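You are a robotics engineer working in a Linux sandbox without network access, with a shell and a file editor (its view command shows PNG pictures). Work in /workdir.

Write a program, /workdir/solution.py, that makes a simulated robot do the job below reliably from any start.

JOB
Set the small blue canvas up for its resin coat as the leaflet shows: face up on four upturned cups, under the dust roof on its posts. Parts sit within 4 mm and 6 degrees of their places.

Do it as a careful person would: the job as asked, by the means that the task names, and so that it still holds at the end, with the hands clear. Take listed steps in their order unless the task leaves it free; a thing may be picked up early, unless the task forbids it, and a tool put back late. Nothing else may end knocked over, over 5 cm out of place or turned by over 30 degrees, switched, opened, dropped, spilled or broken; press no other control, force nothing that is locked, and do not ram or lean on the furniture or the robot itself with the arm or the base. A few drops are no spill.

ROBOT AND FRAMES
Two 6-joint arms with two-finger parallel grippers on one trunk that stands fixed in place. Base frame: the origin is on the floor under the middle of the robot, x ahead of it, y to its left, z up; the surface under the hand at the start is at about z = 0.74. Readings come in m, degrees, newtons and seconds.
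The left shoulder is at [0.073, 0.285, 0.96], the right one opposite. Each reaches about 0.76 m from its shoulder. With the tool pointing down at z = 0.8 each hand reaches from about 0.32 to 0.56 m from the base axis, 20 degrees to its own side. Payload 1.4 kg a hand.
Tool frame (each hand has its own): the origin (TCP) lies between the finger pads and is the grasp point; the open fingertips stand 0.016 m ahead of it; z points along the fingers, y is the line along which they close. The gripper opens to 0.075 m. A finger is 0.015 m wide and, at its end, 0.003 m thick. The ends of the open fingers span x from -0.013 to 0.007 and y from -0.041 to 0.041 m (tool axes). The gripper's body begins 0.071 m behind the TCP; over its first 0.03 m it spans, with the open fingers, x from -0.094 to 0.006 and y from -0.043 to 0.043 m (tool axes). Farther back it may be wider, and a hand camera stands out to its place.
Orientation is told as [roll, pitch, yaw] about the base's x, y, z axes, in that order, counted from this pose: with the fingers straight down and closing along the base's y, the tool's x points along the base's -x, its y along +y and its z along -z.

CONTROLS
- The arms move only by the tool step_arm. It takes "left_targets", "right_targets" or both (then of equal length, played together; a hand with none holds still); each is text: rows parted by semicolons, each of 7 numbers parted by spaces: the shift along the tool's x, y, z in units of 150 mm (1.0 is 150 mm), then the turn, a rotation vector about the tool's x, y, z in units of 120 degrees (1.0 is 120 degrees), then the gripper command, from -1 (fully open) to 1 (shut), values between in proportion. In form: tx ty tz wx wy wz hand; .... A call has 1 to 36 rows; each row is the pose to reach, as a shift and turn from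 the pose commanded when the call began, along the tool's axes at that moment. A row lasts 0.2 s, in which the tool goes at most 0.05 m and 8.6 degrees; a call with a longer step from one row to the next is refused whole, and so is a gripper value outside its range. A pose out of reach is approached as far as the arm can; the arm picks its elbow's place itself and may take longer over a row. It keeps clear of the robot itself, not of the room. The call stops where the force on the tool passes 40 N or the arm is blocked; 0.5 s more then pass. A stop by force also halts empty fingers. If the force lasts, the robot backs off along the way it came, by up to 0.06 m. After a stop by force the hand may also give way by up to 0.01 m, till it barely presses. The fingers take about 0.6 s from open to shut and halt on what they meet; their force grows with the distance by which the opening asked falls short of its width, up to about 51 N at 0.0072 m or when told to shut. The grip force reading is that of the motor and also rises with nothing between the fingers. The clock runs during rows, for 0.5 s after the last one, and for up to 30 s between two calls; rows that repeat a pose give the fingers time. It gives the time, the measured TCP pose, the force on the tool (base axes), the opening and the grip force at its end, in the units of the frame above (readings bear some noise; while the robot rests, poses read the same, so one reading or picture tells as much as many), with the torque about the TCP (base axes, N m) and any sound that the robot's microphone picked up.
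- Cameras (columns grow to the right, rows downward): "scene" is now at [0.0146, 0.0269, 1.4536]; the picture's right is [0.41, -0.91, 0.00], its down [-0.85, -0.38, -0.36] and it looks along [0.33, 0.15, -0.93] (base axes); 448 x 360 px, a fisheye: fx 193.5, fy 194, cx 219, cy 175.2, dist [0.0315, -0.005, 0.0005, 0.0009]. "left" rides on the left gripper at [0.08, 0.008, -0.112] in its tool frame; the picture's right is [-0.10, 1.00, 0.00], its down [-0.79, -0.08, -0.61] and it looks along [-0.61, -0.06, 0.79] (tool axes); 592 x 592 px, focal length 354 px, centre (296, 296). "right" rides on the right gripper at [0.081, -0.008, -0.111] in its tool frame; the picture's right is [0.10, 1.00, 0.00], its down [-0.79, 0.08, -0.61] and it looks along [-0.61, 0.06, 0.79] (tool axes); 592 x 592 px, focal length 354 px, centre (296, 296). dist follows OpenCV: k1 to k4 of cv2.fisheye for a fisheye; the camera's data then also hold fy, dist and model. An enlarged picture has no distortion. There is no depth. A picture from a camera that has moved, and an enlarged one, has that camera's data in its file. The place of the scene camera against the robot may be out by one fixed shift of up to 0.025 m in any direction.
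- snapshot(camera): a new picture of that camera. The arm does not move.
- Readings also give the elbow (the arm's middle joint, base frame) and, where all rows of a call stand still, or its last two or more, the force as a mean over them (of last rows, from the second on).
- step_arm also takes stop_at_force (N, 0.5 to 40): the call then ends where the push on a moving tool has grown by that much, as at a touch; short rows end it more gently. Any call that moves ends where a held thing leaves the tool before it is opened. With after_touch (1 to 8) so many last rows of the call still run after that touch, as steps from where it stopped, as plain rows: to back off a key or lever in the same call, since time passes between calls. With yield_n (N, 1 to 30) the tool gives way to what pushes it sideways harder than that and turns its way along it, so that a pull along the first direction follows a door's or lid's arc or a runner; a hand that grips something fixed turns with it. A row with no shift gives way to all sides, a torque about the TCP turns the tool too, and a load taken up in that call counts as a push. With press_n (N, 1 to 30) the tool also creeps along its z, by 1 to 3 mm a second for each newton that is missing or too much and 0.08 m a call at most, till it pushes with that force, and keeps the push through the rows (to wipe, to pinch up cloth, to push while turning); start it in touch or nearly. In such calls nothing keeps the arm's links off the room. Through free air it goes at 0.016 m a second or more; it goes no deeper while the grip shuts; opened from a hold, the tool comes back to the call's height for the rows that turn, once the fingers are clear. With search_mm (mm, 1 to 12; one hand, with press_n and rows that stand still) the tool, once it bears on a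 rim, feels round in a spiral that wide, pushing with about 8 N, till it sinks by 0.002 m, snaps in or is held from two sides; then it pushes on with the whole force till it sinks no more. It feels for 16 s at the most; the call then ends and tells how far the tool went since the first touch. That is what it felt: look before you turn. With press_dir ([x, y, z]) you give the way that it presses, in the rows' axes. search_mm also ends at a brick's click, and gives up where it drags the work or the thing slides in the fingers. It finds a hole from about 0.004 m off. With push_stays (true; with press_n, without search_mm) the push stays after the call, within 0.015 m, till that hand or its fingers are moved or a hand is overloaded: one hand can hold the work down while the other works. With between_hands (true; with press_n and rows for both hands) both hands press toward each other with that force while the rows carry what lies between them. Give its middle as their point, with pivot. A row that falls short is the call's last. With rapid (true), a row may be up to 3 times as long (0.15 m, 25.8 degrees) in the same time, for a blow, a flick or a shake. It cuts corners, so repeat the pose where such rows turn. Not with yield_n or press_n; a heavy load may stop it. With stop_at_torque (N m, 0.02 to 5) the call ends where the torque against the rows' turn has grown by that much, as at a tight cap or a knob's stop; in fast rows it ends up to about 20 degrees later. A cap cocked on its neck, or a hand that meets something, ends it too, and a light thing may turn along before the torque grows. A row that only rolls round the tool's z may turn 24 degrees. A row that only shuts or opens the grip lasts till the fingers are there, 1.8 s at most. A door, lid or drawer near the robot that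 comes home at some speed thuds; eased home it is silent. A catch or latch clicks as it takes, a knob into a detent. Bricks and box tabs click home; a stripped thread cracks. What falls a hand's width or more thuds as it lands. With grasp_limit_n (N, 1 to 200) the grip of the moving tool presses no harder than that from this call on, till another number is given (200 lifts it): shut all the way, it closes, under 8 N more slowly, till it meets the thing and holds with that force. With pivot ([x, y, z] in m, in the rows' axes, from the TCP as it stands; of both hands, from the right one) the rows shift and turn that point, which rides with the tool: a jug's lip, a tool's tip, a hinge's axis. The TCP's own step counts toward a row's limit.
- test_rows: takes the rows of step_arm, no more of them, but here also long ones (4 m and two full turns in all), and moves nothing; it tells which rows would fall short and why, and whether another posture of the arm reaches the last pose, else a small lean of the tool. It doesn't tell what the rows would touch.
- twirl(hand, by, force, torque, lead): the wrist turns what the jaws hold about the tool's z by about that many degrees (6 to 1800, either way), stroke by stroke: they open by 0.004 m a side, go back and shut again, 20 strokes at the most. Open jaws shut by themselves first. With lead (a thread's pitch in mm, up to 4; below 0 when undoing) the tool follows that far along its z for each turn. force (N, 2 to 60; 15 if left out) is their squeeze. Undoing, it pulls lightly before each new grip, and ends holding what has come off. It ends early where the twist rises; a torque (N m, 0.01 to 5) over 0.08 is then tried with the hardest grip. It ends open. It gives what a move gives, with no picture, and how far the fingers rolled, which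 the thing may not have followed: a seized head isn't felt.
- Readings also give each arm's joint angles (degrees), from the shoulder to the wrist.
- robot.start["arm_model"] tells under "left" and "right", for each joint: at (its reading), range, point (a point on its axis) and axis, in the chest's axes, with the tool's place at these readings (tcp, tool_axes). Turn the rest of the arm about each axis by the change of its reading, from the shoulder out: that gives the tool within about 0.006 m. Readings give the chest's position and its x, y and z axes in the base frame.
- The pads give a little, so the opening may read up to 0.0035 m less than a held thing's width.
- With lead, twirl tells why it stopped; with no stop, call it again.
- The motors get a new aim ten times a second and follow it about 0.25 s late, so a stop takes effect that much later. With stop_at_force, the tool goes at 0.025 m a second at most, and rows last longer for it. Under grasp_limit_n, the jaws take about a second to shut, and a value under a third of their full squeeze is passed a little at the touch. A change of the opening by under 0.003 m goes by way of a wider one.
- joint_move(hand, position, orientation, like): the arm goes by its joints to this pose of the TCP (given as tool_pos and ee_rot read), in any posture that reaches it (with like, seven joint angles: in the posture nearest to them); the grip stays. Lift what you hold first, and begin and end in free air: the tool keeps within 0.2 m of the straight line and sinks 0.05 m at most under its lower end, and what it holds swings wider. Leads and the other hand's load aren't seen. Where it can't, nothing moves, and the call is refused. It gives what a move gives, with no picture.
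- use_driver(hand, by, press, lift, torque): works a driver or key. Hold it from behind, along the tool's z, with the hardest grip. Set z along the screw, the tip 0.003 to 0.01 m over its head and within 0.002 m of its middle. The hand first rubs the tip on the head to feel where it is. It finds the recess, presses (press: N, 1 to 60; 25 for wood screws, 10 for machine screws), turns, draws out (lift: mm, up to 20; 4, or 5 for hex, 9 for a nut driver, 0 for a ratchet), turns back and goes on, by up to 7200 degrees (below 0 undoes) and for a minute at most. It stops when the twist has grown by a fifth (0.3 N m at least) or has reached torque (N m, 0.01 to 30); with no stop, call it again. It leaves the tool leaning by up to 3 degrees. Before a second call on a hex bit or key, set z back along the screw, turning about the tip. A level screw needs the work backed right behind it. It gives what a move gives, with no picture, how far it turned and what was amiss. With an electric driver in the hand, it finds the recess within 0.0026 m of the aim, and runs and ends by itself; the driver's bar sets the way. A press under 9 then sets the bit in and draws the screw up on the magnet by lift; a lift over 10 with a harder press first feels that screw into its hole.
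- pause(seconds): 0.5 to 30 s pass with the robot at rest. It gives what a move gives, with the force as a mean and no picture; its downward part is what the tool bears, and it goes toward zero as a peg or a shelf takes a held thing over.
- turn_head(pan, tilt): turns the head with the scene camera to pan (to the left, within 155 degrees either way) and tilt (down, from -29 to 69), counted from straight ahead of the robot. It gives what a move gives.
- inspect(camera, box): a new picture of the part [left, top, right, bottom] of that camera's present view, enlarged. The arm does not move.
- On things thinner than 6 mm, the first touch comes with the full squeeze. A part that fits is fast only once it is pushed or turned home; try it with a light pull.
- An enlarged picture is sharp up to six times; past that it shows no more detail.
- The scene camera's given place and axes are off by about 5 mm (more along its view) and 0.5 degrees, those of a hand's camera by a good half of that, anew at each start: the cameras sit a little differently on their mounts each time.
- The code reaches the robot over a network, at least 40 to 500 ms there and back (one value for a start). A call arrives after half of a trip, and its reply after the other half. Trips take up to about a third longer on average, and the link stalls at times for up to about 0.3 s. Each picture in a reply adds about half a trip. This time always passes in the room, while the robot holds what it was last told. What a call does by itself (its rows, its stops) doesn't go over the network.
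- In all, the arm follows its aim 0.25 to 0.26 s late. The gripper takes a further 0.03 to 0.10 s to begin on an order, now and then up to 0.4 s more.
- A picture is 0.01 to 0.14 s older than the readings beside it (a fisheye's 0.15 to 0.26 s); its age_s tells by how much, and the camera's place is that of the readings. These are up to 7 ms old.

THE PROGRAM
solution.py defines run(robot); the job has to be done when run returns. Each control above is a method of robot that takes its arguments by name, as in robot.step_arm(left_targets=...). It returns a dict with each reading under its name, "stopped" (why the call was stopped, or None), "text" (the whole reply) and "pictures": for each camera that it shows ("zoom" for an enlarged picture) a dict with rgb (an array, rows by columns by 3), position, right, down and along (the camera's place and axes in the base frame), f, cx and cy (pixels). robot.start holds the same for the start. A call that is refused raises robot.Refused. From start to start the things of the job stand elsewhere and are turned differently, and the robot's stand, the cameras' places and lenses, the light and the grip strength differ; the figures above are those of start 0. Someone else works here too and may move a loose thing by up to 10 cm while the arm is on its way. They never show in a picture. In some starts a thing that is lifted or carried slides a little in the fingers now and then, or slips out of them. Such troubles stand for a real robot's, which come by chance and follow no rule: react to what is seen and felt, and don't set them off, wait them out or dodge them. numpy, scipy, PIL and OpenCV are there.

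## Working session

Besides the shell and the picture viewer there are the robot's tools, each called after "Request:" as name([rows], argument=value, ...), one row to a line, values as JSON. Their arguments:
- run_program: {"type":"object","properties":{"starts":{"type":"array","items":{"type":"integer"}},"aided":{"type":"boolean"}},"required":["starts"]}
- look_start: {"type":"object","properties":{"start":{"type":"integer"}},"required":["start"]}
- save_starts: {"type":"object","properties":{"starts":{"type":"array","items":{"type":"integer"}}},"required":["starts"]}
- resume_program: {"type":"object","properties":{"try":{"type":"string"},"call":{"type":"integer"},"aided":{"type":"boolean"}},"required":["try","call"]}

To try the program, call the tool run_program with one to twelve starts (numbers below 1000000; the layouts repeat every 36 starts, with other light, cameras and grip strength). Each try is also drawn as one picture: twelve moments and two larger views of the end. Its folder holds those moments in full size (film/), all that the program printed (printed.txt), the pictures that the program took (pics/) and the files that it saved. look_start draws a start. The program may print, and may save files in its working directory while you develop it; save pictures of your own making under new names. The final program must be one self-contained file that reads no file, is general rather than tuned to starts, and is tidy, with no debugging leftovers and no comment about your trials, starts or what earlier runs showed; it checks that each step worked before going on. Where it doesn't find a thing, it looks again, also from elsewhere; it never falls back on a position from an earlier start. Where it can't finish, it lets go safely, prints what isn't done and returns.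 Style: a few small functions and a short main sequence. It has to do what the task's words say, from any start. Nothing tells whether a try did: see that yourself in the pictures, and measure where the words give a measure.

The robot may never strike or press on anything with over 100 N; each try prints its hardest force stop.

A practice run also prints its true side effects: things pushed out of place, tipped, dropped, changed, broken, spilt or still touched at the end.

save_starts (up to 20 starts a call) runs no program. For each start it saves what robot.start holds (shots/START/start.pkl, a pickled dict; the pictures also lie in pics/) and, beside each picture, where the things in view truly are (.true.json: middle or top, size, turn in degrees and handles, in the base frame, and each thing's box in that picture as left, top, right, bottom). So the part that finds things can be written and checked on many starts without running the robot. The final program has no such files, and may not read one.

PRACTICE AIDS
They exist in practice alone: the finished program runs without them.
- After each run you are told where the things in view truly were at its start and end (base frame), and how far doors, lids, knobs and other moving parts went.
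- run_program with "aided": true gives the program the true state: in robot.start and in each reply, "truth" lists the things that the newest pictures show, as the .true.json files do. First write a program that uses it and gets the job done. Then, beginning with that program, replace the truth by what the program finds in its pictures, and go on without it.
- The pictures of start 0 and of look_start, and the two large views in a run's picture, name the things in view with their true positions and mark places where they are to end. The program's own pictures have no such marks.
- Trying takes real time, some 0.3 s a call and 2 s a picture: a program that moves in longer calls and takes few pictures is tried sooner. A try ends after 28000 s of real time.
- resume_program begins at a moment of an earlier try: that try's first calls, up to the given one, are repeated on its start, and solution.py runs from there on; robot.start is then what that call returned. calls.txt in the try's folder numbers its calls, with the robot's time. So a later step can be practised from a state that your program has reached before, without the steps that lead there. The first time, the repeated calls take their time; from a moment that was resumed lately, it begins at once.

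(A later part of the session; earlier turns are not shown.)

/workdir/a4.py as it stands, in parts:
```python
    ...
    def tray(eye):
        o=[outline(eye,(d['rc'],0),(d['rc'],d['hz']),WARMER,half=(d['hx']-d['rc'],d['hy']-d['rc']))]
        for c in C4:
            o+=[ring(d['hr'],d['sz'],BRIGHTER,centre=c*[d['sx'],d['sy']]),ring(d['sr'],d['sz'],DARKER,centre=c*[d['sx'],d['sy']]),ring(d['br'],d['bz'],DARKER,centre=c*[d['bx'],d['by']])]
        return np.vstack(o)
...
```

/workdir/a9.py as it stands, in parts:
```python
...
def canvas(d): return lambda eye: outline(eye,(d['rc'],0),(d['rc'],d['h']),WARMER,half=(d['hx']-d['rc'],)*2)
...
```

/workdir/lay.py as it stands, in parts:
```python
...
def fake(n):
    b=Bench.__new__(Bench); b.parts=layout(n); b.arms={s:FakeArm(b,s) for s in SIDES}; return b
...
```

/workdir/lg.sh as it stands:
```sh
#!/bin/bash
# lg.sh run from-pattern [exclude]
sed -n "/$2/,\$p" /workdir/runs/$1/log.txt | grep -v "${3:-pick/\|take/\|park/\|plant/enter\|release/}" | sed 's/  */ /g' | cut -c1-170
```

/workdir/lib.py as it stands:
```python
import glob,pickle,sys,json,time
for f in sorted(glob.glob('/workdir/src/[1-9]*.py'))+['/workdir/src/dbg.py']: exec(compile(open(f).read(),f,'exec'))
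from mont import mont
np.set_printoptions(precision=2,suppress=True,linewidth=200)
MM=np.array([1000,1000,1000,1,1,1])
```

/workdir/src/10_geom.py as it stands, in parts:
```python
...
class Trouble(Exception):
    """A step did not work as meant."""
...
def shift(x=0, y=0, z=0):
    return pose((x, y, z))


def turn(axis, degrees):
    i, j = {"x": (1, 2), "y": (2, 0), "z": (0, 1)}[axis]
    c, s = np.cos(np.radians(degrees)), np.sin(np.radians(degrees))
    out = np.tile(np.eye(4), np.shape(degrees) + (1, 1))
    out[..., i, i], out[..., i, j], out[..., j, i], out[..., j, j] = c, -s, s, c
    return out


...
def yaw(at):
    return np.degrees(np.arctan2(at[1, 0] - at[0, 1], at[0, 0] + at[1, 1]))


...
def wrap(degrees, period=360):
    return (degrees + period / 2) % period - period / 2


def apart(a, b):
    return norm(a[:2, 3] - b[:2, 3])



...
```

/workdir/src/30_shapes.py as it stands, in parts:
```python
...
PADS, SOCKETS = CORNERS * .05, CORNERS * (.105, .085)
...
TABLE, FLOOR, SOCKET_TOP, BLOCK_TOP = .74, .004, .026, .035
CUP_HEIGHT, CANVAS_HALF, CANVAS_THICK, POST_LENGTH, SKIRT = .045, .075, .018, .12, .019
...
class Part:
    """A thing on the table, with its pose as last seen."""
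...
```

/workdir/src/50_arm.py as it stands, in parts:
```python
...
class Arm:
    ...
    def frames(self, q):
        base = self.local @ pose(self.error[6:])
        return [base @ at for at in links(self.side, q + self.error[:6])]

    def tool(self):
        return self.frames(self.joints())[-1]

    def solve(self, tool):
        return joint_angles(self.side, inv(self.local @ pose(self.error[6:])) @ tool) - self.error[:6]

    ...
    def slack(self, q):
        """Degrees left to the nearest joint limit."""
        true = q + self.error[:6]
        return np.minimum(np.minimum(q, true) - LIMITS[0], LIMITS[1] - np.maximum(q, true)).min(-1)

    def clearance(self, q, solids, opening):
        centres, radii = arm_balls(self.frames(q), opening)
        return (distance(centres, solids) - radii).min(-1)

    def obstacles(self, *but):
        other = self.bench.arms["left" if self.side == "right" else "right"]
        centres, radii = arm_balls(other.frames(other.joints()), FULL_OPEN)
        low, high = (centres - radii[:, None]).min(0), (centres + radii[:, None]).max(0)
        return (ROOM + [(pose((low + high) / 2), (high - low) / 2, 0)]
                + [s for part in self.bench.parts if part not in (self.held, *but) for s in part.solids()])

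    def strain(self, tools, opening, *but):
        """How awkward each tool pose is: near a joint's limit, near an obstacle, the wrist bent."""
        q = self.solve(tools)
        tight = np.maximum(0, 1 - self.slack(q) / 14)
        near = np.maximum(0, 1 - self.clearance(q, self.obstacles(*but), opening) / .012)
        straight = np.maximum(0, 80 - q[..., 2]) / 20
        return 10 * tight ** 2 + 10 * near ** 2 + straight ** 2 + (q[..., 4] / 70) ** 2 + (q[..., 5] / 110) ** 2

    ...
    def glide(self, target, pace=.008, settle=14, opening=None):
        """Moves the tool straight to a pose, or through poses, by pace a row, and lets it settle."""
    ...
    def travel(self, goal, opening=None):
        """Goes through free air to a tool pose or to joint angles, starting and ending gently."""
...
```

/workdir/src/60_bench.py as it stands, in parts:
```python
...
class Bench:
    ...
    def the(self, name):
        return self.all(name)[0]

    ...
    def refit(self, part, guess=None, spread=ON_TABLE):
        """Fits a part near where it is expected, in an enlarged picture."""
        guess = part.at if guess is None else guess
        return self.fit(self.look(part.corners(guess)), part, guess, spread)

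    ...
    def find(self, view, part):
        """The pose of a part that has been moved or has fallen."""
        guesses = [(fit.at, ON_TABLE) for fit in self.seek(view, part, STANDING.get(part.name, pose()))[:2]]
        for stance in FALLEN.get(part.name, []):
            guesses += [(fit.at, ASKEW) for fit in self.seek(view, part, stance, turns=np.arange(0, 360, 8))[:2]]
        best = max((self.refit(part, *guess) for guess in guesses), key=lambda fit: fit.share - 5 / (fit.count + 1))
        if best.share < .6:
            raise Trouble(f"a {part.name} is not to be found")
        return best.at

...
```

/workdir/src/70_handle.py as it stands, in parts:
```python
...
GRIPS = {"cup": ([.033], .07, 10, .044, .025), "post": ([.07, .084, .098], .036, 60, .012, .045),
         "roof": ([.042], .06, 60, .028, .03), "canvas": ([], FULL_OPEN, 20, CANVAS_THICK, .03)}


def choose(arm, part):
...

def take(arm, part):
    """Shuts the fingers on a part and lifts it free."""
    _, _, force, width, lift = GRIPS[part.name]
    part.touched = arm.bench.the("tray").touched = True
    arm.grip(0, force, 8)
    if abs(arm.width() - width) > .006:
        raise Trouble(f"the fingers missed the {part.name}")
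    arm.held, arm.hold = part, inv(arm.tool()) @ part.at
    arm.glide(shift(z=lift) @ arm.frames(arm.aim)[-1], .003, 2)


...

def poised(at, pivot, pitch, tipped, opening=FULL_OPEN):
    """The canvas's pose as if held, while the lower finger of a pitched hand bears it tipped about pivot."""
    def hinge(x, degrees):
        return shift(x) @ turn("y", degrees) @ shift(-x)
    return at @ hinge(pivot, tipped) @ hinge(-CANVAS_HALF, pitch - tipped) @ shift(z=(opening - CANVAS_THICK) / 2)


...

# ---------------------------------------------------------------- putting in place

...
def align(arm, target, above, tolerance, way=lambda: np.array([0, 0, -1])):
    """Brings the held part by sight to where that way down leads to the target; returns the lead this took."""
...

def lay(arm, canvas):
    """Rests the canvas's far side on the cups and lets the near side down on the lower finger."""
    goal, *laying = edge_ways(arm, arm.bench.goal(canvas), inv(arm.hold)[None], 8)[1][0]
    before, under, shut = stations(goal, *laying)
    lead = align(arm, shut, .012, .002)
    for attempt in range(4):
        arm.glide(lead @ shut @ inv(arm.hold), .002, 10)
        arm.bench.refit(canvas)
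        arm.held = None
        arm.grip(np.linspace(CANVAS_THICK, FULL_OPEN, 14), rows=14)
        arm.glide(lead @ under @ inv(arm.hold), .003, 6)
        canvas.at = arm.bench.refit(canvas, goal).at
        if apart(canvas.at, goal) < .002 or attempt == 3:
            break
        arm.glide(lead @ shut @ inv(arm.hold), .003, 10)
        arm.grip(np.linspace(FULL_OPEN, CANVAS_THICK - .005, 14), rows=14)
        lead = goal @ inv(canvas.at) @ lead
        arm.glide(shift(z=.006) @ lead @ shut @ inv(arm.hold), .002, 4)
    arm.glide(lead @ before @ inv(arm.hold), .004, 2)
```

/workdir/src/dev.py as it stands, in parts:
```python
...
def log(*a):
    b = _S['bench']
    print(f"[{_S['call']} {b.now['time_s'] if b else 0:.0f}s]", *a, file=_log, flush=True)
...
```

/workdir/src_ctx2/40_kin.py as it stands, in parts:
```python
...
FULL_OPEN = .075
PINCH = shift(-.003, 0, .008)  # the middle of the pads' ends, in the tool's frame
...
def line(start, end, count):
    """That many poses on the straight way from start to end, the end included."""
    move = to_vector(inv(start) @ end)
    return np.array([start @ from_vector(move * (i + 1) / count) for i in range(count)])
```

Request:
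run_program(starts=[0], aided=true)

```text
start 0: the program crashed; ended at 497 s after 226 calls; force stops 0; side effects: none; picture: runs/023_start0/film.png
truly, at the start (base frame, m): drip tray middle [0.41, 0.006, 0.753], turned -89.0 degrees; riser cup middle [0.324, -0.191, 0.762], turned 137.0 degrees; riser cup middle [0.315, -0.303, 0.762], turned -92.0 degrees; riser cup middle [0.263, -0.378, 0.762], turned -162.0 degrees; riser cup middle [0.342, -0.423, 0.762], turned -107.0 degrees; small blue canvas middle [0.471, -0.265, 0.784], turned -90.0 degrees; roof post middle [0.41, -0.383, 0.804], turned -90.0 degrees; roof post middle [0.454, -0.383, 0.804], turned -90.0 degrees; roof post middle [0.498, -0.383, 0.804], turned -90.0 degrees; roof post middle [0.542, -0.383, 0.804], turned -90.0 degrees; dust roof middle [0.394, 0.288, 0.766], turned 80.0 degrees; yellow t-shirt middle [0.443, -0.631, 0.766], its own corners (two of the hem, then the upper outer ends) [[0.461, -0.639, 0.741], [0.427, -0.581, 0.741], [0.405, -0.544, 0.745], [0.509, -0.704, 0.741]], the middle of its top edge [0.442, -0.516, 0.741], 24% lying open; post holder middle [0.476, -0.383, 0.753], turned -90.0 degrees; canvas block middle [0.471, -0.265, 0.757], turned -90.0 degrees; coating leaflet middle [0.657, 0.048, 0.873], turned -85.0 degrees
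truly, at the end (base frame, m): drip tray middle [0.411, 0.009, 0.753], turned -90.0 degrees; riser cup middle [0.46, -0.041, 0.766], turned 142.0 degrees; riser cup middle [0.361, 0.06, 0.766], turned -54.0 degrees; riser cup middle [0.361, -0.043, 0.766], turned -71.0 degrees; riser cup middle [0.459, 0.059, 0.767], turned -43.0 degrees; small blue canvas middle [0.496, 0.005, 0.788], turned 1.0 degrees; roof post middle [0.412, -0.381, 0.804], turned -90.0 degrees; roof post middle [0.454, -0.383, 0.804], turned -90.0 degrees; roof post middle [0.498, -0.383, 0.804], turned -90.0 degrees; roof post middle [0.542, -0.383, 0.804], turned -90.0 degrees; dust roof middle [0.394, 0.288, 0.766], turned 80.0 degrees; red tape gun middle [0.445, 0.539, 0.769], turned 10.0 degrees; yellow t-shirt middle [0.443, -0.631, 0.766], its own corners (two of the hem, then the upper outer ends) [[0.461, -0.639, 0.741], [0.427, -0.581, 0.741], [0.405, -0.544, 0.745], [0.509, -0.704, 0.741]], the middle of its top edge [0.442, -0.516, 0.741], 24% lying open; brown carton back bottom flap middle [0.322, 0.815, 0.751], turned to 0.0 degrees (shut 90.0, open 0.0); post holder middle [0.476, -0.383, 0.753], turned -90.0 degrees
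truly, parts that move: brown carton back bottom flap turns from 90 (shut) to 0 (open) degrees: 0 at the start, 0 to 0 on the way, 0 at the end; brown carton right bottom flap turns from 90 (shut) to 0 (open) degrees: -0 at the start, -0 to -0 on the way, -0 at the end; brown carton right wall turns from 90 (shut) to 0 (open) degrees: 2 at the start, 2 to 2 on the way, 2 at the end
Traceback (most recent call last):
  File "solution.py", line 1114, in run
    bench.update()
    ~~~~~~~~~~~~^^
  File "solution.py", line 828, in update
    at = fit.at if fit.share > .5 else self.find(view, part)
                                       ~~~~~~~~~^^^^^^^^^^^^
  File "solution.py", line 815, in find
    raise Trouble(f"a {part.name} is not to be found")
<run_path>.Trouble: a cup is not to be found
```

```bash
cd /workdir && grep '==\|TROUBLE\|SOUND' runs/023_start0/log.txt | cut -c1-100; ./lg.sh 023_start0 '== canvas' | sed '/== post/,$d' | head -45
```

```text
[23 13s] == cup [ 325.  -419.2  740. ] yaw -0.0 lean 0.0 -> [442.4  60.3 744. ] yaw 91.1 lean 0.0
[57 110s] == cup [ 308.2 -187.2  740. ] yaw -0.0 lean 0.0 -> [444.1 -39.6 744. ] yaw 91.1 lean 0.0
[85 157s] == cup [ 298.2 -299.2  740. ] yaw -0.0 lean 0.0 -> [341.9  58.3 744. ] yaw 91.1 lean 0.0
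[111 217s] == cup [ 245.9 -373.8  740. ] yaw -0.0 lean 0.0 -> [343.8 -41.7 744. ] yaw 91.1 lean 0.0
[134 263s] == canvas [ 454.3 -261.2  775. ] yaw -0.2 lean 0.0 -> [392.8   9.1 789. ] yaw 91.1 lean 0
[144 295s] TROUBLE the fingers missed the canvas
[156 305s] == canvas [ 495.  -261.5  775. ] yaw 88.3 lean 0.0 -> [392.8   9.1 789. ] yaw 91.1 lean 0
[226 480s] TROUBLE a cup is not to be found
[134 263s] == canvas [ 454.3 -261.2 775. ] yaw -0.2 lean 0.0 -> [392.8 9.1 789. ] yaw 91.1 lean 0.0
[134 263s] way -0.2152726209488767 (0.05, 43) slant -15.0
[135 270s] pick_by_edge/travel r n19 [ 381.6 -255.3 840.4] lag [1.9 0.6 3.9] q [ 11 -2 163 -30 -22 -104] w 75.3 g 0.0 F [-0.1, -1.8, 3.6]
[136 270s] fit81 pick_by_edge/refit canvas sh 0.92 n 108 [ 454. -261.3 775. ] yaw -0.2 lean 0.0 d [-0.4 -0.1 0. ] T [471, -265, 784] -90.0 0 E [-0.8 0.6 0. ]
[137 273s] pick_by_edge/glide r n13 [ 377.6 -256.3 815.1] lag [-2.2 -0.3 -1.4] q [ 11 7 165 -40 -22 -105] w 75.3 g 0.1 F [0.4, 0.7, 0.1]
[138 278s] pick_by_edge/glide r n19 [ 411.4 -255.3 791.1] lag [0.2 0.5 0.6] q [ 10 21 158 -48 -22 -104] w 75.3 g 0.0 F [-0.2, 0.6, 2.3]
[139 281s] pick_by_edge/glide r n12 [ 396.9 -257.2 796.3] lag [-1.8 -1.5 -5.3] q [ 10 16 161 -45 -21 -103] w 36.5 g 0.1 F [0.3, 0.5, -1.2]
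[140 285s] pick_by_edge/grip r n4 [ 403.7 -256.1 803.8] lag [ 5. -0.4 2.2] q [ 10 16 161 -47 -21 -104] w 0.2 g 20.0 F [0.7, 0.1, -0.9]
[141 287s] pick_by_edge/glide r n10 [ 408.5 -256.4 819.9] lag [ 1.1 -0.6 -2.7] q [ 9 10 158 -36 -21 -103] w 0.2 g 20.0 F [4.1, 1.5, -3.6]
[142 290s] pick_by_edge/glide r n10 [ 417. -255.1 842.4] lag [ 0.8 0.6 -1.3] q [ 9 4 155 -28 -21 -103] w 0.2 g 20.0 F [2.5, -0.5, -0.1]
[143 292s] pick_by_edge/glide r n10 [ 426.8 -255.1 861.3] lag [ 1.8 0.7 -3.4] q [ 9 1 151 -21 -21 -103] w 0.2 g 20.5 F [3.1, 0.4, -0.1]
[144 295s] TROUBLE the fingers missed the canvas
[147 301s] withdraw/glide r n12 [ 392.2 -241. 896.9] lag [ 2.4 1.9 -1. ] q [ 14 -14 152 -6 -24 -107] w 30.0 g 0.0 F [1.8, 1.0, 0.2]
[153 305s] fit82 update/refit tray sh 0.83 n 342 [392.8 9.1 740. ] yaw 91.1 lean 0.0 d [-0. -0. 0.] T [409, 6, 753] -89.0 0 E [-0. -0. 0.]
[153 305s] fit83 run/update canvas sh 0.40 n 96 [ 474.4 -264. 806.7] yaw 1.9 lean 43.4 d [ 3. -3.9 0. ] T [511, -265, 784] -91.0 0 E [-14.2 -1.9 29.2]
[154 305s] fit84 update/refit canvas sh 0.19 n 46 [ 484.8 -256.3 806.7] yaw -1.3 lean 43.4 d [13.4 3.8 0. ] T [511, -265, 784] -91.0 0 E [-3.7 5.5 29.2]
[155 305s] fit85 find/refit canvas sh 0.94 n 225 [ 494.9 -261.5 775. ] yaw -1.7 lean 0.0 d [0.2 0.3 0. ] T [511, -265, 784] -91.0 0 E [0.1 0.4 0. ]
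[156 305s] fit86 find/refit canvas sh 0.94 n 226 [ 495. -261.5 775. ] yaw 88.3 lean 0.0 d [ -0.3 -17.7 0. ] T [511, -265, 784] -91.0 0 E [0.2 0.4 0. ]
[156 305s] == canvas [ 495. -261.5 775. ] yaw 88.3 lean 0.0 -> [392.8 9.1 789. ] yaw 91.1 lean 0.0
[156 305s] way -91.68771318771283 (0.05, 25) slant 30.0
[157 318s] pick_by_edge/travel r n22 [ 489.5 -174.9 837.1] lag [-1.5 -2.6 3.8] q [ 35 62 64 60 -68 -31] w 74.7 g 0.0 F [-5.8, -8.1, 2.2]
[158 318s] fit87 pick_by_edge/refit canvas sh 0.60 n 12 [ 495.1 -260.8 775. ] yaw 88.0 lean 0.0 d [0.2 0.7 0. ] T [511, -265, 784] -91.0 0 E [0.4 1.1 0. ]
[159 322s] pick_by_edge/glide r n13 [ 490.7 -173.1 812. ] lag [-0.3 -0.8 -1.3] q [ 35 66 64 56 -68 -30] w 74.7 g 0.1 F [0.0, 0.1, -0.3]
[160 326s] pick_by_edge/glide r n18 [ 490.6 -208.1 796. ] lag [ 0.4 -0.4 -1.7] q [ 31 61 78 38 -68 -21] w 74.7 g 0.0 F [3.2, 4.2, -2.9]
[161 330s] pick_by_edge/glide r n12 [ 488.5 -200.3 795.8] lag [-2. -2.4 -4.5] q [ 33 63 74 43 -69 -23] w 25.3 g 1.6 F [0.5, 0.7, -0.9]
[162 331s] pick_by_edge/grip r n4 [ 487.9 -201.2 799.6] lag [-2.6 -3.4 -0.6] q [ 33 63 74 44 -69 -23] w 22.1 g 9.1 F [-0.9, -0.4, 0.9]
[163 333s] pick_by_edge/glide r n6 [ 488.1 -203.7 813.6] lag [-2.3 -2.8 1.9] q [ 32 61 75 44 -70 -22] w 18.0 g 10.7 F [5.1, 6.2, -1.9]
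[164 335s] pick_by_edge/glide r n6 [ 488.6 -207.3 824.4] lag [-1.7 -3.3 1.3] q [ 32 58 76 44 -69 -21] w 16.3 g 9.3 F [2.6, 3.7, -1.1]
[165 337s] pick_by_edge/glide r n6 [ 490.6 -208.4 832.2] lag [ 0.4 -1.4 -2.3] q [ 31 57 77 44 -69 -21] w 15.6 g 11.6 F [3.1, 1.5, -1.4]
[168 347s] align/travel r n17 [355.9 -4.2 900.9] lag [ -1.4 -5.7 -14.5] q [ 56 6 139 -24 -16 52] w 14.8 g 21.7 F [2.1, 4.5, -1.9]
[169 347s] fit88 feel/register tray sh 0.82 n 106 [395.1 10. 745.8] yaw 90.7 lean 0.7 d [2.3 0.9 5.8] T [409, 6, 753] -89.0 0 E [2.2 0.8 5.8]
[170 347s] fit89 align/feel tray sh 0.97 n 173 [392.8 9.2 740. ] yaw 91.1 lean 0.0 d [0. 0.1 0. ] T [409, 6, 753] -89.0 0 E [0. 0.1 0. ]
[170 347s] fit90 align/feel canvas sh 0.75 n 132 [401.1 -0.7 845. ] yaw 0.2 lean 38.3 d [-1.2 -1.9 -0.1] T [427, -4, 851] -1.0 39 E [-4.2 0.8 1.1]
[171 353s] align/glide r n21 [357.2 -1. 881.2] lag [ -2.5 -4.4 -10.7] q [ 56 10 140 -30 -15 51] w 14.8 g 21.0 F [0.5, 0.4, -1.8]
[172 353s] fit91 feel/register tray sh 0.87 n 99 [392.5 7.3 739.6] yaw 90.9 lean 0.1 d [-0.2 -1.7 -0.4] T [409, 6, 753] -89.0 0 E [-0.3 -1.7 -0.4]
[173 353s] fit92 align/feel tray sh 0.97 n 184 [392.7 9.1 740. ] yaw 91.1 lean 0.0 d [-0.1 0.1 0. ] T [409, 6, 753] -89.0 0 E [-0.1 0.1 0. ]
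[173 353s] fit93 align/feel canvas sh 0.78 n 138 [403.4 4.8 830.9] yaw 0.6 lean 37.5 d [ 0. -0.8 -0.1] T [429, 2, 838] 1.0 39 E [-3.9 -0.1 0.1]
[173 353s] miss [-3.3 -4.5 0. ] h 0.4 lead [0. 0. 0.]
[174 358s] align/glide r n19 [356.8 2. 888.6] lag [ -4.7 -3.4 -11.2] q [ 56 8 139 -25 -14 51] w 14.8 g 20.9 F [2.2, 1.3, -2.0]
[175 358s] fit94 feel/register tray sh 0.90 n 103 [392.6 9.2 740.2] yaw 91.1 lean 0.1 d [-0.2 0.1 0.2] T [409, 6, 753] -89.0 0 E [-0.2 0.1 0.2]
[176 358s] fit95 align/feel tray sh 0.97 n 179 [392.7 9.1 740. ] yaw 91.1 lean 0.0 d [-0.1 0. 0. ] T [409, 6, 753] -89.0 0 E [-0.1 0. 0. ]
[176 358s] fit96 align/feel canvas sh 0.77 n 113 [401.4 5.8 836.7] yaw 1.0 lean 39.0 d [-0.3 -0.4 0. ] T [427, 3, 843] 1.0 41 E [-3.7 -0. 0.7]
[176 358s] miss [-5.3 -3.6 0. ] h 6.2 lead [1. 1.4 7. ]
[177 364s] align/glide r n19 [358.9 3.1 892. ] lag [ -4.5 -4. -11.2] q [ 56 8 138 -24 -15 51] w 14.8 g 21.5 F [0.8, 1.2, -0.9]
[178 364s] fit97 feel/register tray sh 0.89 n 102 [393.5 8.4 739.6] yaw 91.0 lean 0.1 d [ 0.7 -0.7 -0.4] T [409, 6, 753] -89.0 0 E [ 0.7 -0.7 -0.4]
```

```bash
cd /workdir && ./lg.sh 023_start0 '== canvas' 'feel/reg\|feel tray\|align/glide\|pick_by\|park' | sed -n '22,62p' | cut -c1-150; cat > b1.py <<'EOF'
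from lay import *
psi=np.arange(-60,61,15.); al=np.arange(4,47,3.)
def ways(C,ps,fl,a,th):
    G=shift(-CANVAS_HALF+.012,0,.009)@turn('z',ps)@turn('y',90)@turn('z',fl)@inv(PINCH)
    U=C@shift(z=-.008)@shift(-CANVAS_HALF)@turn('z',th)@turn('y',a)@turn('z',-th)@shift(CANVAS_HALF)@shift(z=.0285)
    return np.array([U@G,U@shift(-.028)@G])
for n in (0,1,2,4,7,9,12,16,17,18,21,22):
    b=fake(n); tray=b.the('tray'); cv=b.the('canvas'); arm=b.arms['right']
    b.parts=[p for p in b.parts if p.name!='cup']+[Part('cup',tray.at@shift(*c,FLOOR)) for c in PADS]
    a0=cv.at@turn('z',wrap(yaw(cv.at),90)-yaw(cv.at)); a1=tray.at@shift(z=.049)@turn('z',wrap(yaw(tray.at),90)-yaw(tray.at))
    ob=arm.obstacles(cv)
    for fl in(90,-90):
        s=''
        for ps in psi:
            r=[]
            for at in(a0,a1):
                m=(99,0)
                for k in range(4):
                    for th in(0,ps/2,ps):
                        q=arm.solve(ways(at@turn('z',90*k),ps,fl,al,th)); ok=(arm.slack(q).min(0)>2)&(arm.clearance(q,ob,FULL_OPEN).min(0)>.003)
                        m=min(m,(np.where(ok,al,99).min(),k))
                r.append(m)
            s+=f" {r[0][0]:2.0f}{'FRBL'[r[0][1]]}/{r[1][0]:<2.0f}"
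        print(f'{n:2d}{fl:4d}',s)
EOF
python3 b1.py
```

```text
[179 364s] fit99 align/feel canvas sh 0.82 n 115 [402.5 7.3 840.6] yaw 0.8 lean 39.0 d [-0. 0. 0.] T [428, 4, 847] 0.0 40 E [-3.7 0.6 0.6]
[179 364s] miss [-4.2 -2. 0. ] h 10.1 lead [ 2.6 2.4 10.5]
[182 369s] fit102 align/feel canvas sh 0.80 n 114 [405.9 6.9 841.1] yaw 1.0 lean 39.3 d [ 0.3 -0. 0.1] T [432, 4, 847] 0.0 40 E [-4.2 0.2 1.1]
[182 369s] miss [-0.8 -2.5 0. ] h 10.6 lead [ 3.8 3. 11.6]
[183 374s] lay/glide r n16 [359.6 2.9 883.5] lag [-4.2 -5. -9.6] q [ 56 10 139 -28 -15 51] w 14.8 g 21.5 F [-0.4, 0.1, -0.5]
[184 374s] fit103 lay/refit canvas sh 0.80 n 139 [405.2 6.7 832.5] yaw 0.6 lean 38.6 d [0.3 0.5 0. ] T [431, 4, 839] 0.0 40 E [-3.9 -0.1 0.5]
[185 378s] lay/grip r n14 [362.5 5.4 887.8] lag [-1.3 -2.5 -5.3] q [ 56 10 139 -29 -15 51] w 74.9 g 0.0 F [-0.9, 0.2, -1.0]
[186 384s] lay/glide r n32 [352.3 6.5 816.1] lag [-0.2 -1.2 -1.8] q [ 58 26 144 -51 -17 50] w 74.9 g 0.1 F [-0.2, 1.1, -1.9]
[187 384s] fit104 lay/refit canvas sh 0.28 n 46 [391.5 2.1 789. ] yaw 4.4 lean 0.0 d [-1.3 -7. 0. ] T [494, 4, 788] 1.0 33 E [-86.3 -5. 10. ]
[188 393s] lay/glide r n36 [362.8 7.9 892. ] lag [-1.1 -0. -1.2] q [ 56 10 139 -29 -16 51] w 74.9 g 0.0 F [-1.5, 0.1, -1.2]
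[189 396s] lay/grip r n14 [363. 8.2 892.3] lag [-0.8 0.3 -0.8] q [ 56 10 139 -30 -16 51] w 13.1 g 0.0 F [0.1, -1.3, -1.2]
[190 399s] lay/glide r n10 [366.7 14.5 897.5] lag [ 1.2 -1.9 -1.7] q [ 57 11 135 -26 -20 48] w 13.1 g 0.1 F [0.3, 1.6, -1.1]
[191 402s] lay/glide r n14 [364.7 14.9 891.8] lag [-0.8 -1.5 -1.4] q [ 58 12 136 -28 -20 48] w 13.1 g 0.1 F [-0.5, -0.8, -0.5]
[192 402s] fit105 lay/refit canvas sh 0.46 n 37 [391.5 1.7 789. ] yaw 4.6 lean 0.0 d [ 0. -0.4 0. ] T [494, 4, 788] 1.0 33 E [-86.3 -5.4 10. ]
[193 406s] lay/grip r n14 [364.9 15.8 892.4] lag [-0.7 -0.7 -0.8] q [ 58 12 136 -28 -20 48] w 74.7 g 0.1 F [-1.0, -0.6, -0.4]
[194 413s] lay/glide r n32 [353.4 16.4 817. ] lag [-0.7 -0.5 -0.9] q [ 59 28 140 -48 -21 47] w 74.7 g 0.0 F [-0.2, 0.5, -0.2]
[195 413s] fit106 lay/refit canvas sh 0.29 n 45 [391.7 0.5 789. ] yaw 4.6 lean 0.0 d [-1. -8.6 0. ] T [494, 4, 788] 1.0 33 E [-86. -6.6 10. ]
[196 421s] lay/glide r n36 [365. 14.4 891.1] lag [-0.5 -2. -2.1] q [ 57 12 136 -28 -20 48] w 74.7 g 0.0 F [-0.6, -1.0, -0.5]
[197 424s] lay/grip r n14 [365.3 15.2 891.8] lag [-0.2 -1.3 -1.3] q [ 57 12 136 -28 -20 48] w 13.1 g 0.0 F [-1.0, -0.6, -0.4]
[198 427s] lay/glide r n11 [368.4 26.5 899.1] lag [ 0.9 -0.1 -0.1] q [ 59 14 131 -24 -24 45] w 13.1 g 0.0 F [-1.3, -1.8, 2.3]
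[199 430s] lay/glide r n13 [368.3 25. 889.5] lag [ 0.7 -1.6 -3.6] q [ 59 15 132 -26 -24 45] w 13.1 g 0.0 F [-0.7, -2.3, 0.4]
[200 430s] fit107 lay/refit canvas sh 0.43 n 36 [390.7 14.1 789. ] yaw 4.6 lean 0.0 d [-1.1 13.6 0. ] T [494, 4, 788] 1.0 33 E [-87.1 7. 10. ]
[201 434s] lay/grip r n14 [367.7 24.7 889. ] lag [ 0.1 -2. -4.2] q [ 59 15 132 -26 -24 45] w 74.7 g 0.1 F [-0.6, -1.0, -1.1]
[202 441s] lay/glide r n32 [360.3 33.1 826.6] lag [4.1 5.3 8.6] q [ 61 29 135 -45 -26 44] w 74.6 g 0.0 F [1.0, -0.4, 1.2]
[203 441s] fit108 lay/refit canvas sh 0.34 n 51 [392. 22.8 789. ] yaw 4.1 lean 0.0 d [-0.8 13.7 0. ] T [496, 5, 788] 1.0 33 E [-85.8 17.7 10. ]
[204 449s] lay/glide r n36 [367.4 25.5 889.6] lag [-0.2 -1.1 -3.6] q [ 59 15 131 -25 -24 45] w 74.7 g 0.1 F [0.8, 1.2, -0.1]
[205 453s] lay/grip r n14 [367.8 26.5 890.7] lag [ 0.2 -0.1 -2.4] q [ 59 15 131 -26 -24 45] w 13.3 g 0.0 F [0.1, -0.1, -0.1]
[206 456s] lay/glide r n11 [369. 14.3 895.7] lag [ 0.4 0.1 -3.4] q [ 59 13 132 -23 -26 43] w 13.3 g 0.0 F [1.3, 1.2, 0.2]
[207 459s] lay/glide r n13 [369. 12.3 888.4] lag [ 0.4 -1.9 -4.7] q [ 59 14 132 -24 -26 43] w 13.3 g 0.1 F [0.0, -0.6, -0.4]
[208 459s] fit109 lay/refit canvas sh 0.34 n 32 [392.8 19.6 789. ] yaw 3.2 lean 0.0 d [ 0.8 -3.2 0. ] T [496, 5, 788] 1.0 33 E [-84.9 14.5 10. ]
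[209 463s] lay/grip r n14 [369.7 12.6 889.3] lag [ 1.1 -1.6 -3.9] q [ 59 14 132 -25 -26 43] w 75.0 g 0.0 F [-0.2, -0.1, -1.0]
[210 470s] lay/glide r n32 [358.2 14.7 815.4] lag [ 0.9 -1.3 -2.5] q [ 60 29 136 -43 -27 42] w 75.0 g 0.1 F [0.0, 1.0, 0.4]
[211 470s] fit110 lay/refit canvas sh 0.26 n 42 [393. 21.6 789. ] yaw 2.9 lean 0.0 d [ 0.2 12.5 0. ] T [496, 5, 788] 1.0 33 E [-84.8 16.5 10. ]
[212 473s] lay/glide r n12 [324.7 20.2 838.5] lag [-1.1 -0.6 -3.6] q [ 66 22 138 -35 -32 39] w 75.0 g 0.0 F [1.1, 2.6, -2.0]
[217 480s] fit111 run/update tray sh 0.92 n 341 [395.4 12.2 740. ] yaw 90.2 lean 0.0 d [2.6 3.1 0. ] T [411, 9, 753] -90.0 0 E [2.6 3.1 0. ]
[218 480s] fit112 update/refit tray sh 0.81 n 300 [394.6 12.2 740. ] yaw 90.2 lean 0.0 d [1.8 3.1 0. ] T [411, 9, 753] -90.0 0 E [1.8 3.1 0. ]
[218 480s] fit113 run/update canvas sh 0.32 n 77 [393.8 5.9 789. ] yaw 91.9 lean 0.0 d [-0.8 -6.3 0. ] T [496, 5, 788] 1.0 33 E [-85.8 -2.3 10. ]
[219 480s] fit114 update/refit canvas sh 0.23 n 54 [378.1 4.9 789. ] yaw 90.6 lean 0.0 d [-16.5 -7.2 0. ] T [496, 5, 788] 1.0 33 E [-101.5 -3.2 10. ]
[220 480s] fit115 find/refit canvas sh 0.70 n 167 [354.2 53.9 775. ] yaw 0.2 lean 0.0 d [ 0.1 -0.4 0. ] T [496, 5, 788] 1.0 33 E [-125.4 45.8 -4. ]
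[221 480s] fit116 find/refit canvas sh 0.61 n 146 [354.4 -32.2 775. ] yaw 0.2 lean 0.0 d [0.1 0.8 0. ] T [496, 5, 788] 1.0 33 E [-125.2 -40.4 -4. ]
[221 480s] fit117 run/update cup sh 0.37 n 11 [443.7 -39.1 744. ] yaw 6.2 lean 0.0 d [-1.9 -2.8 0. ] T [460, -41, 766] 142.0 0 E [ 0.1 -1.3 0.5]
 0  90  99F/22 99F/19 28F/13 31F/7  31F/13 28F/13 22F/28 99F/99 99F/99
 0 -90  99F/99 10F/99 13F/19 25F/28 31F/31 34F/34 16L/31 16L/31 19L/28
 1  90  19F/10 16F/7  19F/13 19F/22 16F/25 13F/22 16F/19 34F/99 99F/99
 1 -90  99F/99 19F/99 19F/10 19F/19 19F/25 19F/25 99F/16 99F/10 40L/10
 2  90  99F/22 99F/19 99F/13 22F/7  25F/4  25F/13 22F/25 34F/99 99F/99
 2 -90  99F/99 13F/99  7F/19 13F/13 22F/7  25F/28 34L/28 25L/28 28L/25
 4  90  99F/22 99F/19 99F/16 99F/10 40F/4  40F/13 46F/19 40F/99 99F/99
 4 -90  99F/99 19F/99 13F/22 22F/16 31F/31 34F/34 31L/34 25L/31 16L/28
 7  90  99F/16 99F/16 25F/13 28F/7  28F/4  25F/13 19F/22 10F/99 99F/99
 7 -90  99F/99  7F/99 13F/16 22F/13 28F/7  28F/25 22L/28 16L/28 16L/22
 9  90  99F/19 99F/16 99F/13 25F/7  28F/4  28F/13 25F/25 40F/99 99F/99
 9 -90  99F/99 13F/99 10F/19 19F/13 25F/31 28F/31 22L/28 16L/28 19L/25
12  90  99F/25 99F/22 31F/16 37F/7  34F/13 28F/13 19F/28 34F/99 99F/99
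12 -90  99F/99  7F/99 19F/19 28F/25 34F/31 25L/34 22L/31 22L/31 19L/19
16  90  13F/10 19F/7  22F/13 19F/25 16F/28 10F/25  7F/19 13F/99 99F/99
16 -90  99F/99 13F/99 19F/13 22F/22 22F/28 16F/28 10F/13 25L/10 25L/10
17  90  99F/25 99F/22 99F/19 28F/13 31F/7  31F/10 46F/13 43F/99 99F/99
17 -90  99F/99 13F/99  7F/25 19F/22 28F/13 28F/40 28L/40 28L/37 19L/34
18  90  99F/22 99F/19 16F/13 25F/7  28F/4  28F/13 22F/25 46F/99 99F/99
18 -90  99F/99 13F/99  7F/19 16F/16 25F/7  28F/34 25L/34 19L/31 16L/28
21  90  99F/25 16F/22 22F/16 25F/10 34F/10 40F/13 46F/40 43F/99 99F/99
21 -90  99F/99  7F/99 13F/22 22F/40 99F/43 99F/40 99F/40 25L/37 25L/34
22  90   7R/16 13R/10 25R/7  28F/13 25F/19 16F/22 10F/22 13F/99 99F/99
22 -90  99F/99 16F/99 22F/10 28F/7  28F/13 22L/19 16F/22 19L/22 22L/10
```

```bash
cd /workdir && cat > b1.py <<'EOF'
from lay import *
psi=np.arange(-45,46,5.); al=np.arange(4,47,2.)
def ways(C,ps,fl,a,th,u=0):
    G=shift(-CANVAS_HALF+.012,u,.009)@turn('z',ps)@turn('y',90)@turn('z',fl)@inv(PINCH)
    U=C@shift(z=-.008)@shift(-CANVAS_HALF)@turn('z',th)@turn('y',a)@turn('z',-th)@shift(CANVAS_HALF)@shift(z=.0285)
    return np.array([U@G,U@G@shift(z=-.028/np.cos(np.radians(ps)))])
for n in range(24):
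    b=fake(n); tray=b.the('tray'); cv=b.the('canvas'); arm=b.arms['right']
    b.parts=[p for p in b.parts if p.name!='cup']+[Part('cup',tray.at@shift(*c,FLOOR)) for c in PADS]
    a0=cv.at@turn('z',wrap(yaw(cv.at),90)-yaw(cv.at)); a1=tray.at@shift(z=.049)@turn('z',wrap(yaw(tray.at),90)-yaw(tray.at))
    ob=arm.obstacles(cv); out=f'{n:2d}'
    R={}
    for fl in(90,-90):
        for ps in psi:
          for u in (-.012,0,.012):
            for j,at in enumerate((a0,a1)):
                for k in (0,1,3):
                    for th in(0,.6):
                        q=arm.solve(ways(at@turn('z',90*k),ps,fl,al,th*ps,u)); sl=arm.slack(q).min(0)
                        if sl.max()<=3: continue
                        ok=(sl>3)&(arm.clearance(q,ob,FULL_OPEN).min(0)>.004)
                        if ok.any(): R.setdefault((fl,ps,u),[[],[]])[j].append((al[ok.argmax()],th,k,tuple(q[0,ok.argmax()].round().astype(int).tolist())))
    for ths,us in (((0,),(0,)),((0,),(-.012,0,.012)),((0,.6),(-.012,0,.012))):
        best=[]
        for key,(A,B) in R.items():
            A=[x for x in A if x[1] in ths]; B=[x for x in B if x[1] in ths]
            if A and B and key[2] in us: best.append((min(A)[0]**3+(1.25*min(B)[0])**3,key,min(A),min(B)))
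        _,key,A,B=min(best); out+=f' | {key[0]:3d} {key[1]:3.0f} {key[2]*1000:3.0f}: {A[0]:2.0f}/{B[0]:2.0f}'
    print(out,A[2:],B[2:])
EOF
python3 b1.py
```

```text
 0 | -90 -25   0: 18/18 | -90 -25   0: 18/18 | -90 -25   0: 16/18 (0, (32, 50, 149, -81, -55, 70)) (0, (69, 64, 76, 53, -73, -5))
 1 |  90 -35   0: 22/14 |  90 -35   0: 22/14 |  90 -45   0: 20/ 8 (0, (-8, 48, 134, -66, -41, -101)) (1, (-23, 57, 115, -61, 68, -68))
 2 | -90 -20   0: 10/14 | -90 -20   0: 10/14 | -90 -20   0: 10/14 (0, (38, 57, 132, -80, -60, 77)) (0, (68, 70, 64, 55, -77, -4))
 3 | -90 -20   0: 16/ 4 | -90 -20 -12: 16/ 4 | -90 -30 -12: 12/ 8 (0, (24, 56, 127, -75, -51, 78)) (1, (10, 57, 124, -77, 57, 104))
 4 | -90 -15   0: 22/18 | -90 -15   0: 22/18 | -90 -25 -12: 14/20 (0, (50, 46, 141, -46, -74, 46)) (1, (35, 45, 143, -77, 24, 103))
 5 | -90  -5   0: 22/ 4 | -90 -10  12: 20/ 8 | -90 -30 -12: 12/14 (0, (18, 56, 132, -80, -49, 79)) (0, (56, 66, 73, 51, -76, -6))
 6 | -90 -15   0: 16/ 4 | -90 -15   0: 16/ 4 | -90 -25 -12: 12/10 (0, (26, 56, 131, -78, -50, 78)) (1, (14, 55, 126, -76, 50, 104))
 7 | -90 -20   0: 20/16 | -90 -10 -12: 24/10 | -90 -20 -12: 18/14 (0, (39, 49, 146, -81, -43, 75)) (1, (35, 52, 132, -77, 33, 101))
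 8 | -90 -20   0: 24/10 |  90   0 -12: 20/14 |  90 -45   0: 18/14 (0, (4, 48, 146, -81, -43, -101)) (1, (-3, 49, 138, -79, 44, -72))
 9 | -90 -15   0: 18/14 | -90 -15 -12: 18/12 | -90 -15 -12: 18/12 (0, (35, 49, 146, -80, -46, 76)) (1, (27, 52, 135, -80, 48, 106))
10 | -90 -20   0: 12/ 6 | -90 -20   0: 12/ 6 | -90 -25 -12: 10/ 8 (0, (23, 59, 126, -79, -49, 80)) (1, (11, 56, 128, -78, 59, 105))
11 | -90 -20   0: 14/14 | -90 -20   0: 14/14 | -90 -20 -12: 14/14 (0, (25, 54, 134, -79, -44, 78)) (0, (59, 65, 74, 49, -77, -4))
12 | -90 -25   0: 22/20 | -90 -30 -12: 22/20 | -90 -30   0: 18/20 (0, (28, 48, 152, -79, -54, 68)) (0, (64, 61, 80, 61, -69, -19))
13 |  90 -20   0: 20/12 | -90 -10 -12: 18/12 | -90 -10 -12: 18/12 (0, (32, 50, 143, -79, -40, 78)) (1, (27, 51, 138, -81, 51, 107))
14 |  90 -35   0: 16/12 |  90 -30  12: 16/ 8 |  90 -40 -12: 12/10 (1, (-24, 64, 87, -14, 74, -41)) (1, (6, 55, 126, -78, 44, -78))
15 | -90 -20   0: 14/14 | -90 -15  12: 16/12 | -90 -15   0: 16/10 (0, (32, 51, 141, -80, -43, 76)) (1, (24, 54, 131, -79, 50, 103))
16 | -90  30   0: 10/16 | -90  30 -12:  8/16 | -90  30 -12:  8/14 (0, (-48, 58, 128, -79, 67, 102)) (3, (31, 64, 75, 53, -76, -16))
17 |  90  -5   0: 28/10 |  90 -10 -12: 28/10 | -90  -5   0: 24/16 (0, (36, 42, 152, -74, -36, 73)) (1, (32, 46, 148, -81, 45, 107))
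18 |  90 -25   0: 20/14 | -90 -10 -12: 20/12 | -90 -10   0: 18/12 (0, (35, 49, 146, -81, -42, 76)) (1, (28, 51, 139, -80, 52, 106))
19 | -90 -20   0: 20/ 6 | -90 -20 -12: 20/ 6 |  90 -40   0: 16/10 (0, (1, 51, 138, -78, -40, -99)) (1, (-3, 54, 130, -78, 52, -75))
20 | -90 -20   0: 16/14 | -90 -25 -12: 14/14 | -90 -25 -12: 12/14 (0, (22, 54, 138, -81, -56, 74)) (0, (61, 67, 71, 60, -77, -13))
21 |  90  -5   0: 26/ 6 |  90 -10 -12: 26/ 6 |  90 -25   0: 22/14 (0, (20, 44, 151, -79, -33, -101)) (1, (19, 48, 142, -81, 46, -73))
22 |  90 -35   0: 18/ 8 |  90 -35   0: 18/ 8 |  90 -40   0: 14/ 8 (1, (-34, 66, 75, 34, 76, -2)) (1, (-3, 57, 124, -77, 54, -77))
23 | -90 -10   0: 18/ 8 | -90 -10   0: 18/ 8 | -90 -15   0: 16/10 (0, (26, 53, 136, -78, -39, 81)) (1, (15, 53, 134, -80, 54, 105))
```

```bash
cd /workdir
python3 - <<'EOF'
p='src/50_arm.py'; s=open(p).read()
s=s.replace("""        true = q + self.error[:6]
""","""        true = q + self.error[:6] - np.clip(self.error[:6], -3, 3)
""")
s=s.replace("def strain(self, tools, opening, *but):","def strain(self, tools, opening, part, margin=1):")
s=s.replace("self.slack(q) / 14)","self.slack(q) / (14 * margin))").replace("self.obstacles(*but), opening) / .012)","self.obstacles(part), opening) / (.012 * margin))")
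open(p,'w').write(s)
p='src/70_handle.py'; s=open(p).read()
old=s[s.index("def poised"):s.index("# ---------------------------------------------------------------- putting")]
new='''def tipping(at, pitch):
    """Openings, and the canvas's poses as if held, as a pitched hand shuts on its edge and so tips it up."""
    def hinge(x, degrees):
        return shift(x) @ turn("y", degrees) @ shift(-x)
    pivot = .05 if at[2, 3] < TABLE + .04 else .069  # the far edge of the block or of the cups
    rows = np.arange(20)
    tipped = np.interp(rows, [0, 12, 19], [-3.7, min(pitch, 8), pitch])
    askew = np.radians(pitch - tipped)
    snug = (CANVAS_THICK + .02 * np.sin(askew)) / np.cos(askew) - .005
    openings = snug + (FULL_OPEN - snug) * np.maximum(1 - rows / 12, 0)
    raised = np.array([shift(z=max(opening - CANVAS_THICK, 0) / 2) for opening in openings])
    return openings, at @ hinge(pivot, tipped) @ hinge(-CANVAS_HALF, pitch - tipped) @ raised


def edge_ways(arm, at, grasps, easy_pitch):
    """For each pinch on the canvas lying there: its strain, and the best side and pitch for it."""
    ways = [(at @ turn("z", side), pitch) for side in range(0, 360, 90) for pitch in range(4, 32, 2)]
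    strain = []
    for way in ways:
        under, shut = tipping(*way)[1][[0, -1], None] @ grasps
        strain.append(arm.strain(np.array([under @ OUTSIDE, under, shut]), FULL_OPEN, arm.bench.the("canvas"), .5).max(0)
                      + (way[1] / easy_pitch) ** 3)
    return np.min(strain, 0), [ways[i] for i in np.argmin(strain, 0)]


def pick_by_edge(arm, canvas):
    """Slips a finger under the canvas and pinches its edge, with the hand as flat as the arm allows."""
    slants = np.arange(-40, 41, 5)[:, None]
    grasps = (shift(.012 - CANVAS_HALF, 0, CANVAS_THICK / 2) @ turn("z", slants) @ turn("y", 90)
              @ turn("z", np.array([90, -90])) @ inv(PINCH)).reshape(-1, 4, 4)
    here, ways = edge_ways(arm, canvas.at, grasps, 13)
    best = np.argmin(here + edge_ways(arm, arm.bench.goal(canvas), grasps, 12)[0] + np.repeat(slants / 25, 2) ** 2)
    openings, poses = tipping(*ways[best])
    tools = poses @ grasps[best]
    log('   way', round(yaw(ways[best][0])), ways[best][1], 'slant', np.repeat(slants, 2)[best])
    arm.travel(shift(z=.025) @ tools[0] @ OUTSIDE, FULL_OPEN)
    fit = arm.bench.refit(canvas)
    if not fit.hidden and (fit.share < .5 or apart(fit.at, canvas.at) > .003):
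        raise Trouble("the canvas is not where it was")
    arm.glide(tools[0] @ OUTSIDE, settle=12)
    lead = shift(*(tools[0] @ OUTSIDE - arm.tool())[:3, 3])
    arm.glide(lead @ tools[0], .005, 10)
    canvas.touched = True
    arm.glide(lead @ tools, settle=4, opening=openings)
    take(arm, canvas, inv(grasps[best]))


'''
s=s.replace(old,new)
s=s.replace("def take(arm, part):","def take(arm, part, hold):").replace("    take(arm, part)\n","    take(arm, part, inv(arm.tool()) @ part.at)\n").replace("arm.held, arm.hold = part, inv(arm.tool()) @ part.at","arm.held, arm.hold = part, hold")
s=s.replace("""CANVAS_THICK, .03)}
""","""CANVAS_THICK, .03)}
OUTSIDE = shift(z=-.034)  # from a finger under the canvas to one clear of it
""")
s=s[:s.index("def lay")]+'''def lay(arm, canvas):
    """Rests the canvas's far side on the cups and lets the near side down; takes it up again if it lies off."""
    goal, pitch = edge_ways(arm, arm.bench.goal(canvas), inv(arm.hold)[None], 12)[1][0]
    log('   lay', round(yaw(goal)), pitch)
    openings, poses = tipping(goal, pitch)
    lead = align(arm, poses[-1], .012, .002)
    tools = poses @ inv(arm.hold)
    for attempt in range(4):
        arm.glide(lead @ tools[-1], .002, 10)
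        arm.bench.refit(canvas)
        arm.held = None
        arm.glide(line(lead, shift(z=-.003 - lead[2, 3]) @ lead, len(tools)) @ tools[::-1], settle=4, opening=openings[::-1])
        fit = arm.bench.refit(canvas, goal)
        if fit.share < .6 or not .002 < apart(fit.at, goal) < .01 or attempt == 3:
            break
        arm.glide(lead @ tools, settle=2, opening=openings)
        lead = goal @ inv(fit.at) @ lead
        arm.glide(shift(z=.006) @ lead @ tools[-1], .002, 4)
    arm.glide(arm.frames(arm.aim)[-1] @ OUTSIDE, .004, 6)
'''
open(p,'w').write(s)
p='src/60_bench.py'; s=open(p).read()
s=s.replace("""        if best.share < .6:
            raise Trouble(f"a {part.name} is not to be found")
        return best.at""","""        return best.at if best.share > .75 else part.at""")
open(p,'w').write(s)
EOF
./build.sh src/dev.py
```

```text
(no output)
```

Request:
run_program(starts=[0], aided=true)

```text
start 0: the program ran to its end; ended at 1222 s after 722 calls; force stops 0; side effects: coat post is still touched; picture: runs/024_start0/film.png
truly, at the start (base frame, m): drip tray middle [0.41, 0.006, 0.753], turned -89.0 degrees; riser cup middle [0.324, -0.191, 0.762], turned 137.0 degrees; riser cup middle [0.315, -0.303, 0.762], turned -92.0 degrees; riser cup middle [0.263, -0.378, 0.762], turned -162.0 degrees; riser cup middle [0.342, -0.423, 0.762], turned -107.0 degrees; small blue canvas middle [0.471, -0.265, 0.784], turned -90.0 degrees; roof post middle [0.41, -0.383, 0.804], turned -90.0 degrees; roof post middle [0.454, -0.383, 0.804], turned -90.0 degrees; roof post middle [0.498, -0.383, 0.804], turned -90.0 degrees; roof post middle [0.542, -0.383, 0.804], turned -90.0 degrees; dust roof middle [0.394, 0.288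, 0.766], turned 80.0 degrees; yellow t-shirt middle [0.443, -0.631, 0.766], its own corners (two of the hem, then the upper outer ends) [[0.461, -0.639, 0.741], [0.427, -0.581, 0.741], [0.405, -0.544, 0.745], [0.509, -0.704, 0.741]], the middle of its top edge [0.442, -0.516, 0.741], 24% lying open; post holder middle [0.476, -0.383, 0.753], turned -90.0 degrees; canvas block middle [0.471, -0.265, 0.757], turned -90.0 degrees; coating leaflet middle [0.657, 0.048, 0.873], turned -85.0 degrees
truly, at the end (base frame, m): drip tray middle [0.407, 0.004, 0.753], turned -88.0 degrees; riser cup middle [0.457, -0.044, 0.766], turned 143.0 degrees; riser cup middle [0.354, 0.053, 0.766], turned -54.0 degrees; riser cup middle [0.357, -0.048, 0.766], turned -70.0 degrees; small blue canvas middle [0.431, 0.0, 0.798], turned -94.0 degrees; roof post middle [0.489, 0.111, 0.804], turned -28.0 degrees; roof post middle [0.319, 0.106, 0.804], turned -22.0 degrees; roof post middle [0.494, -0.099, 0.804], turned -40.0 degrees; roof post middle [0.131, -0.518, 0.985], turned -148.0 degrees; dust roof middle [0.394, 0.288, 0.766], turned 80.0 degrees; red tape gun middle [0.445, 0.539, 0.769], turned 10.0 degrees; yellow t-shirt middle [0.443, -0.631, 0.766], its own corners (two of the hem, then the upper outer ends) [[0.461, -0.639, 0.741], [0.427, -0.581, 0.741], [0.405, -0.544, 0.745], [0.509, -0.704, 0.741]], the middle of its top edge [0.442, -0.516, 0.741], 24% lying open; brown carton back bottom flap middle [0.322, 0.815, 0.751], turned to 0.0 degrees (shut 90.0, open 0.0); post holder middle [0.469, -0.381, 0.753], turned -90.0 degrees
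truly, parts that move: brown carton back bottom flap turns from 90 (shut) to 0 (open) degrees: 0 at the start, 0 to 0 on the way, 0 at the end; brown carton right bottom flap turns from 90 (shut) to 0 (open) degrees: -0 at the start, -0 to -0 on the way, -0 at the end; brown carton right wall turns from 90 (shut) to 0 (open) degrees: 2 at the start, 2 to 2 on the way, 2 at the end
```

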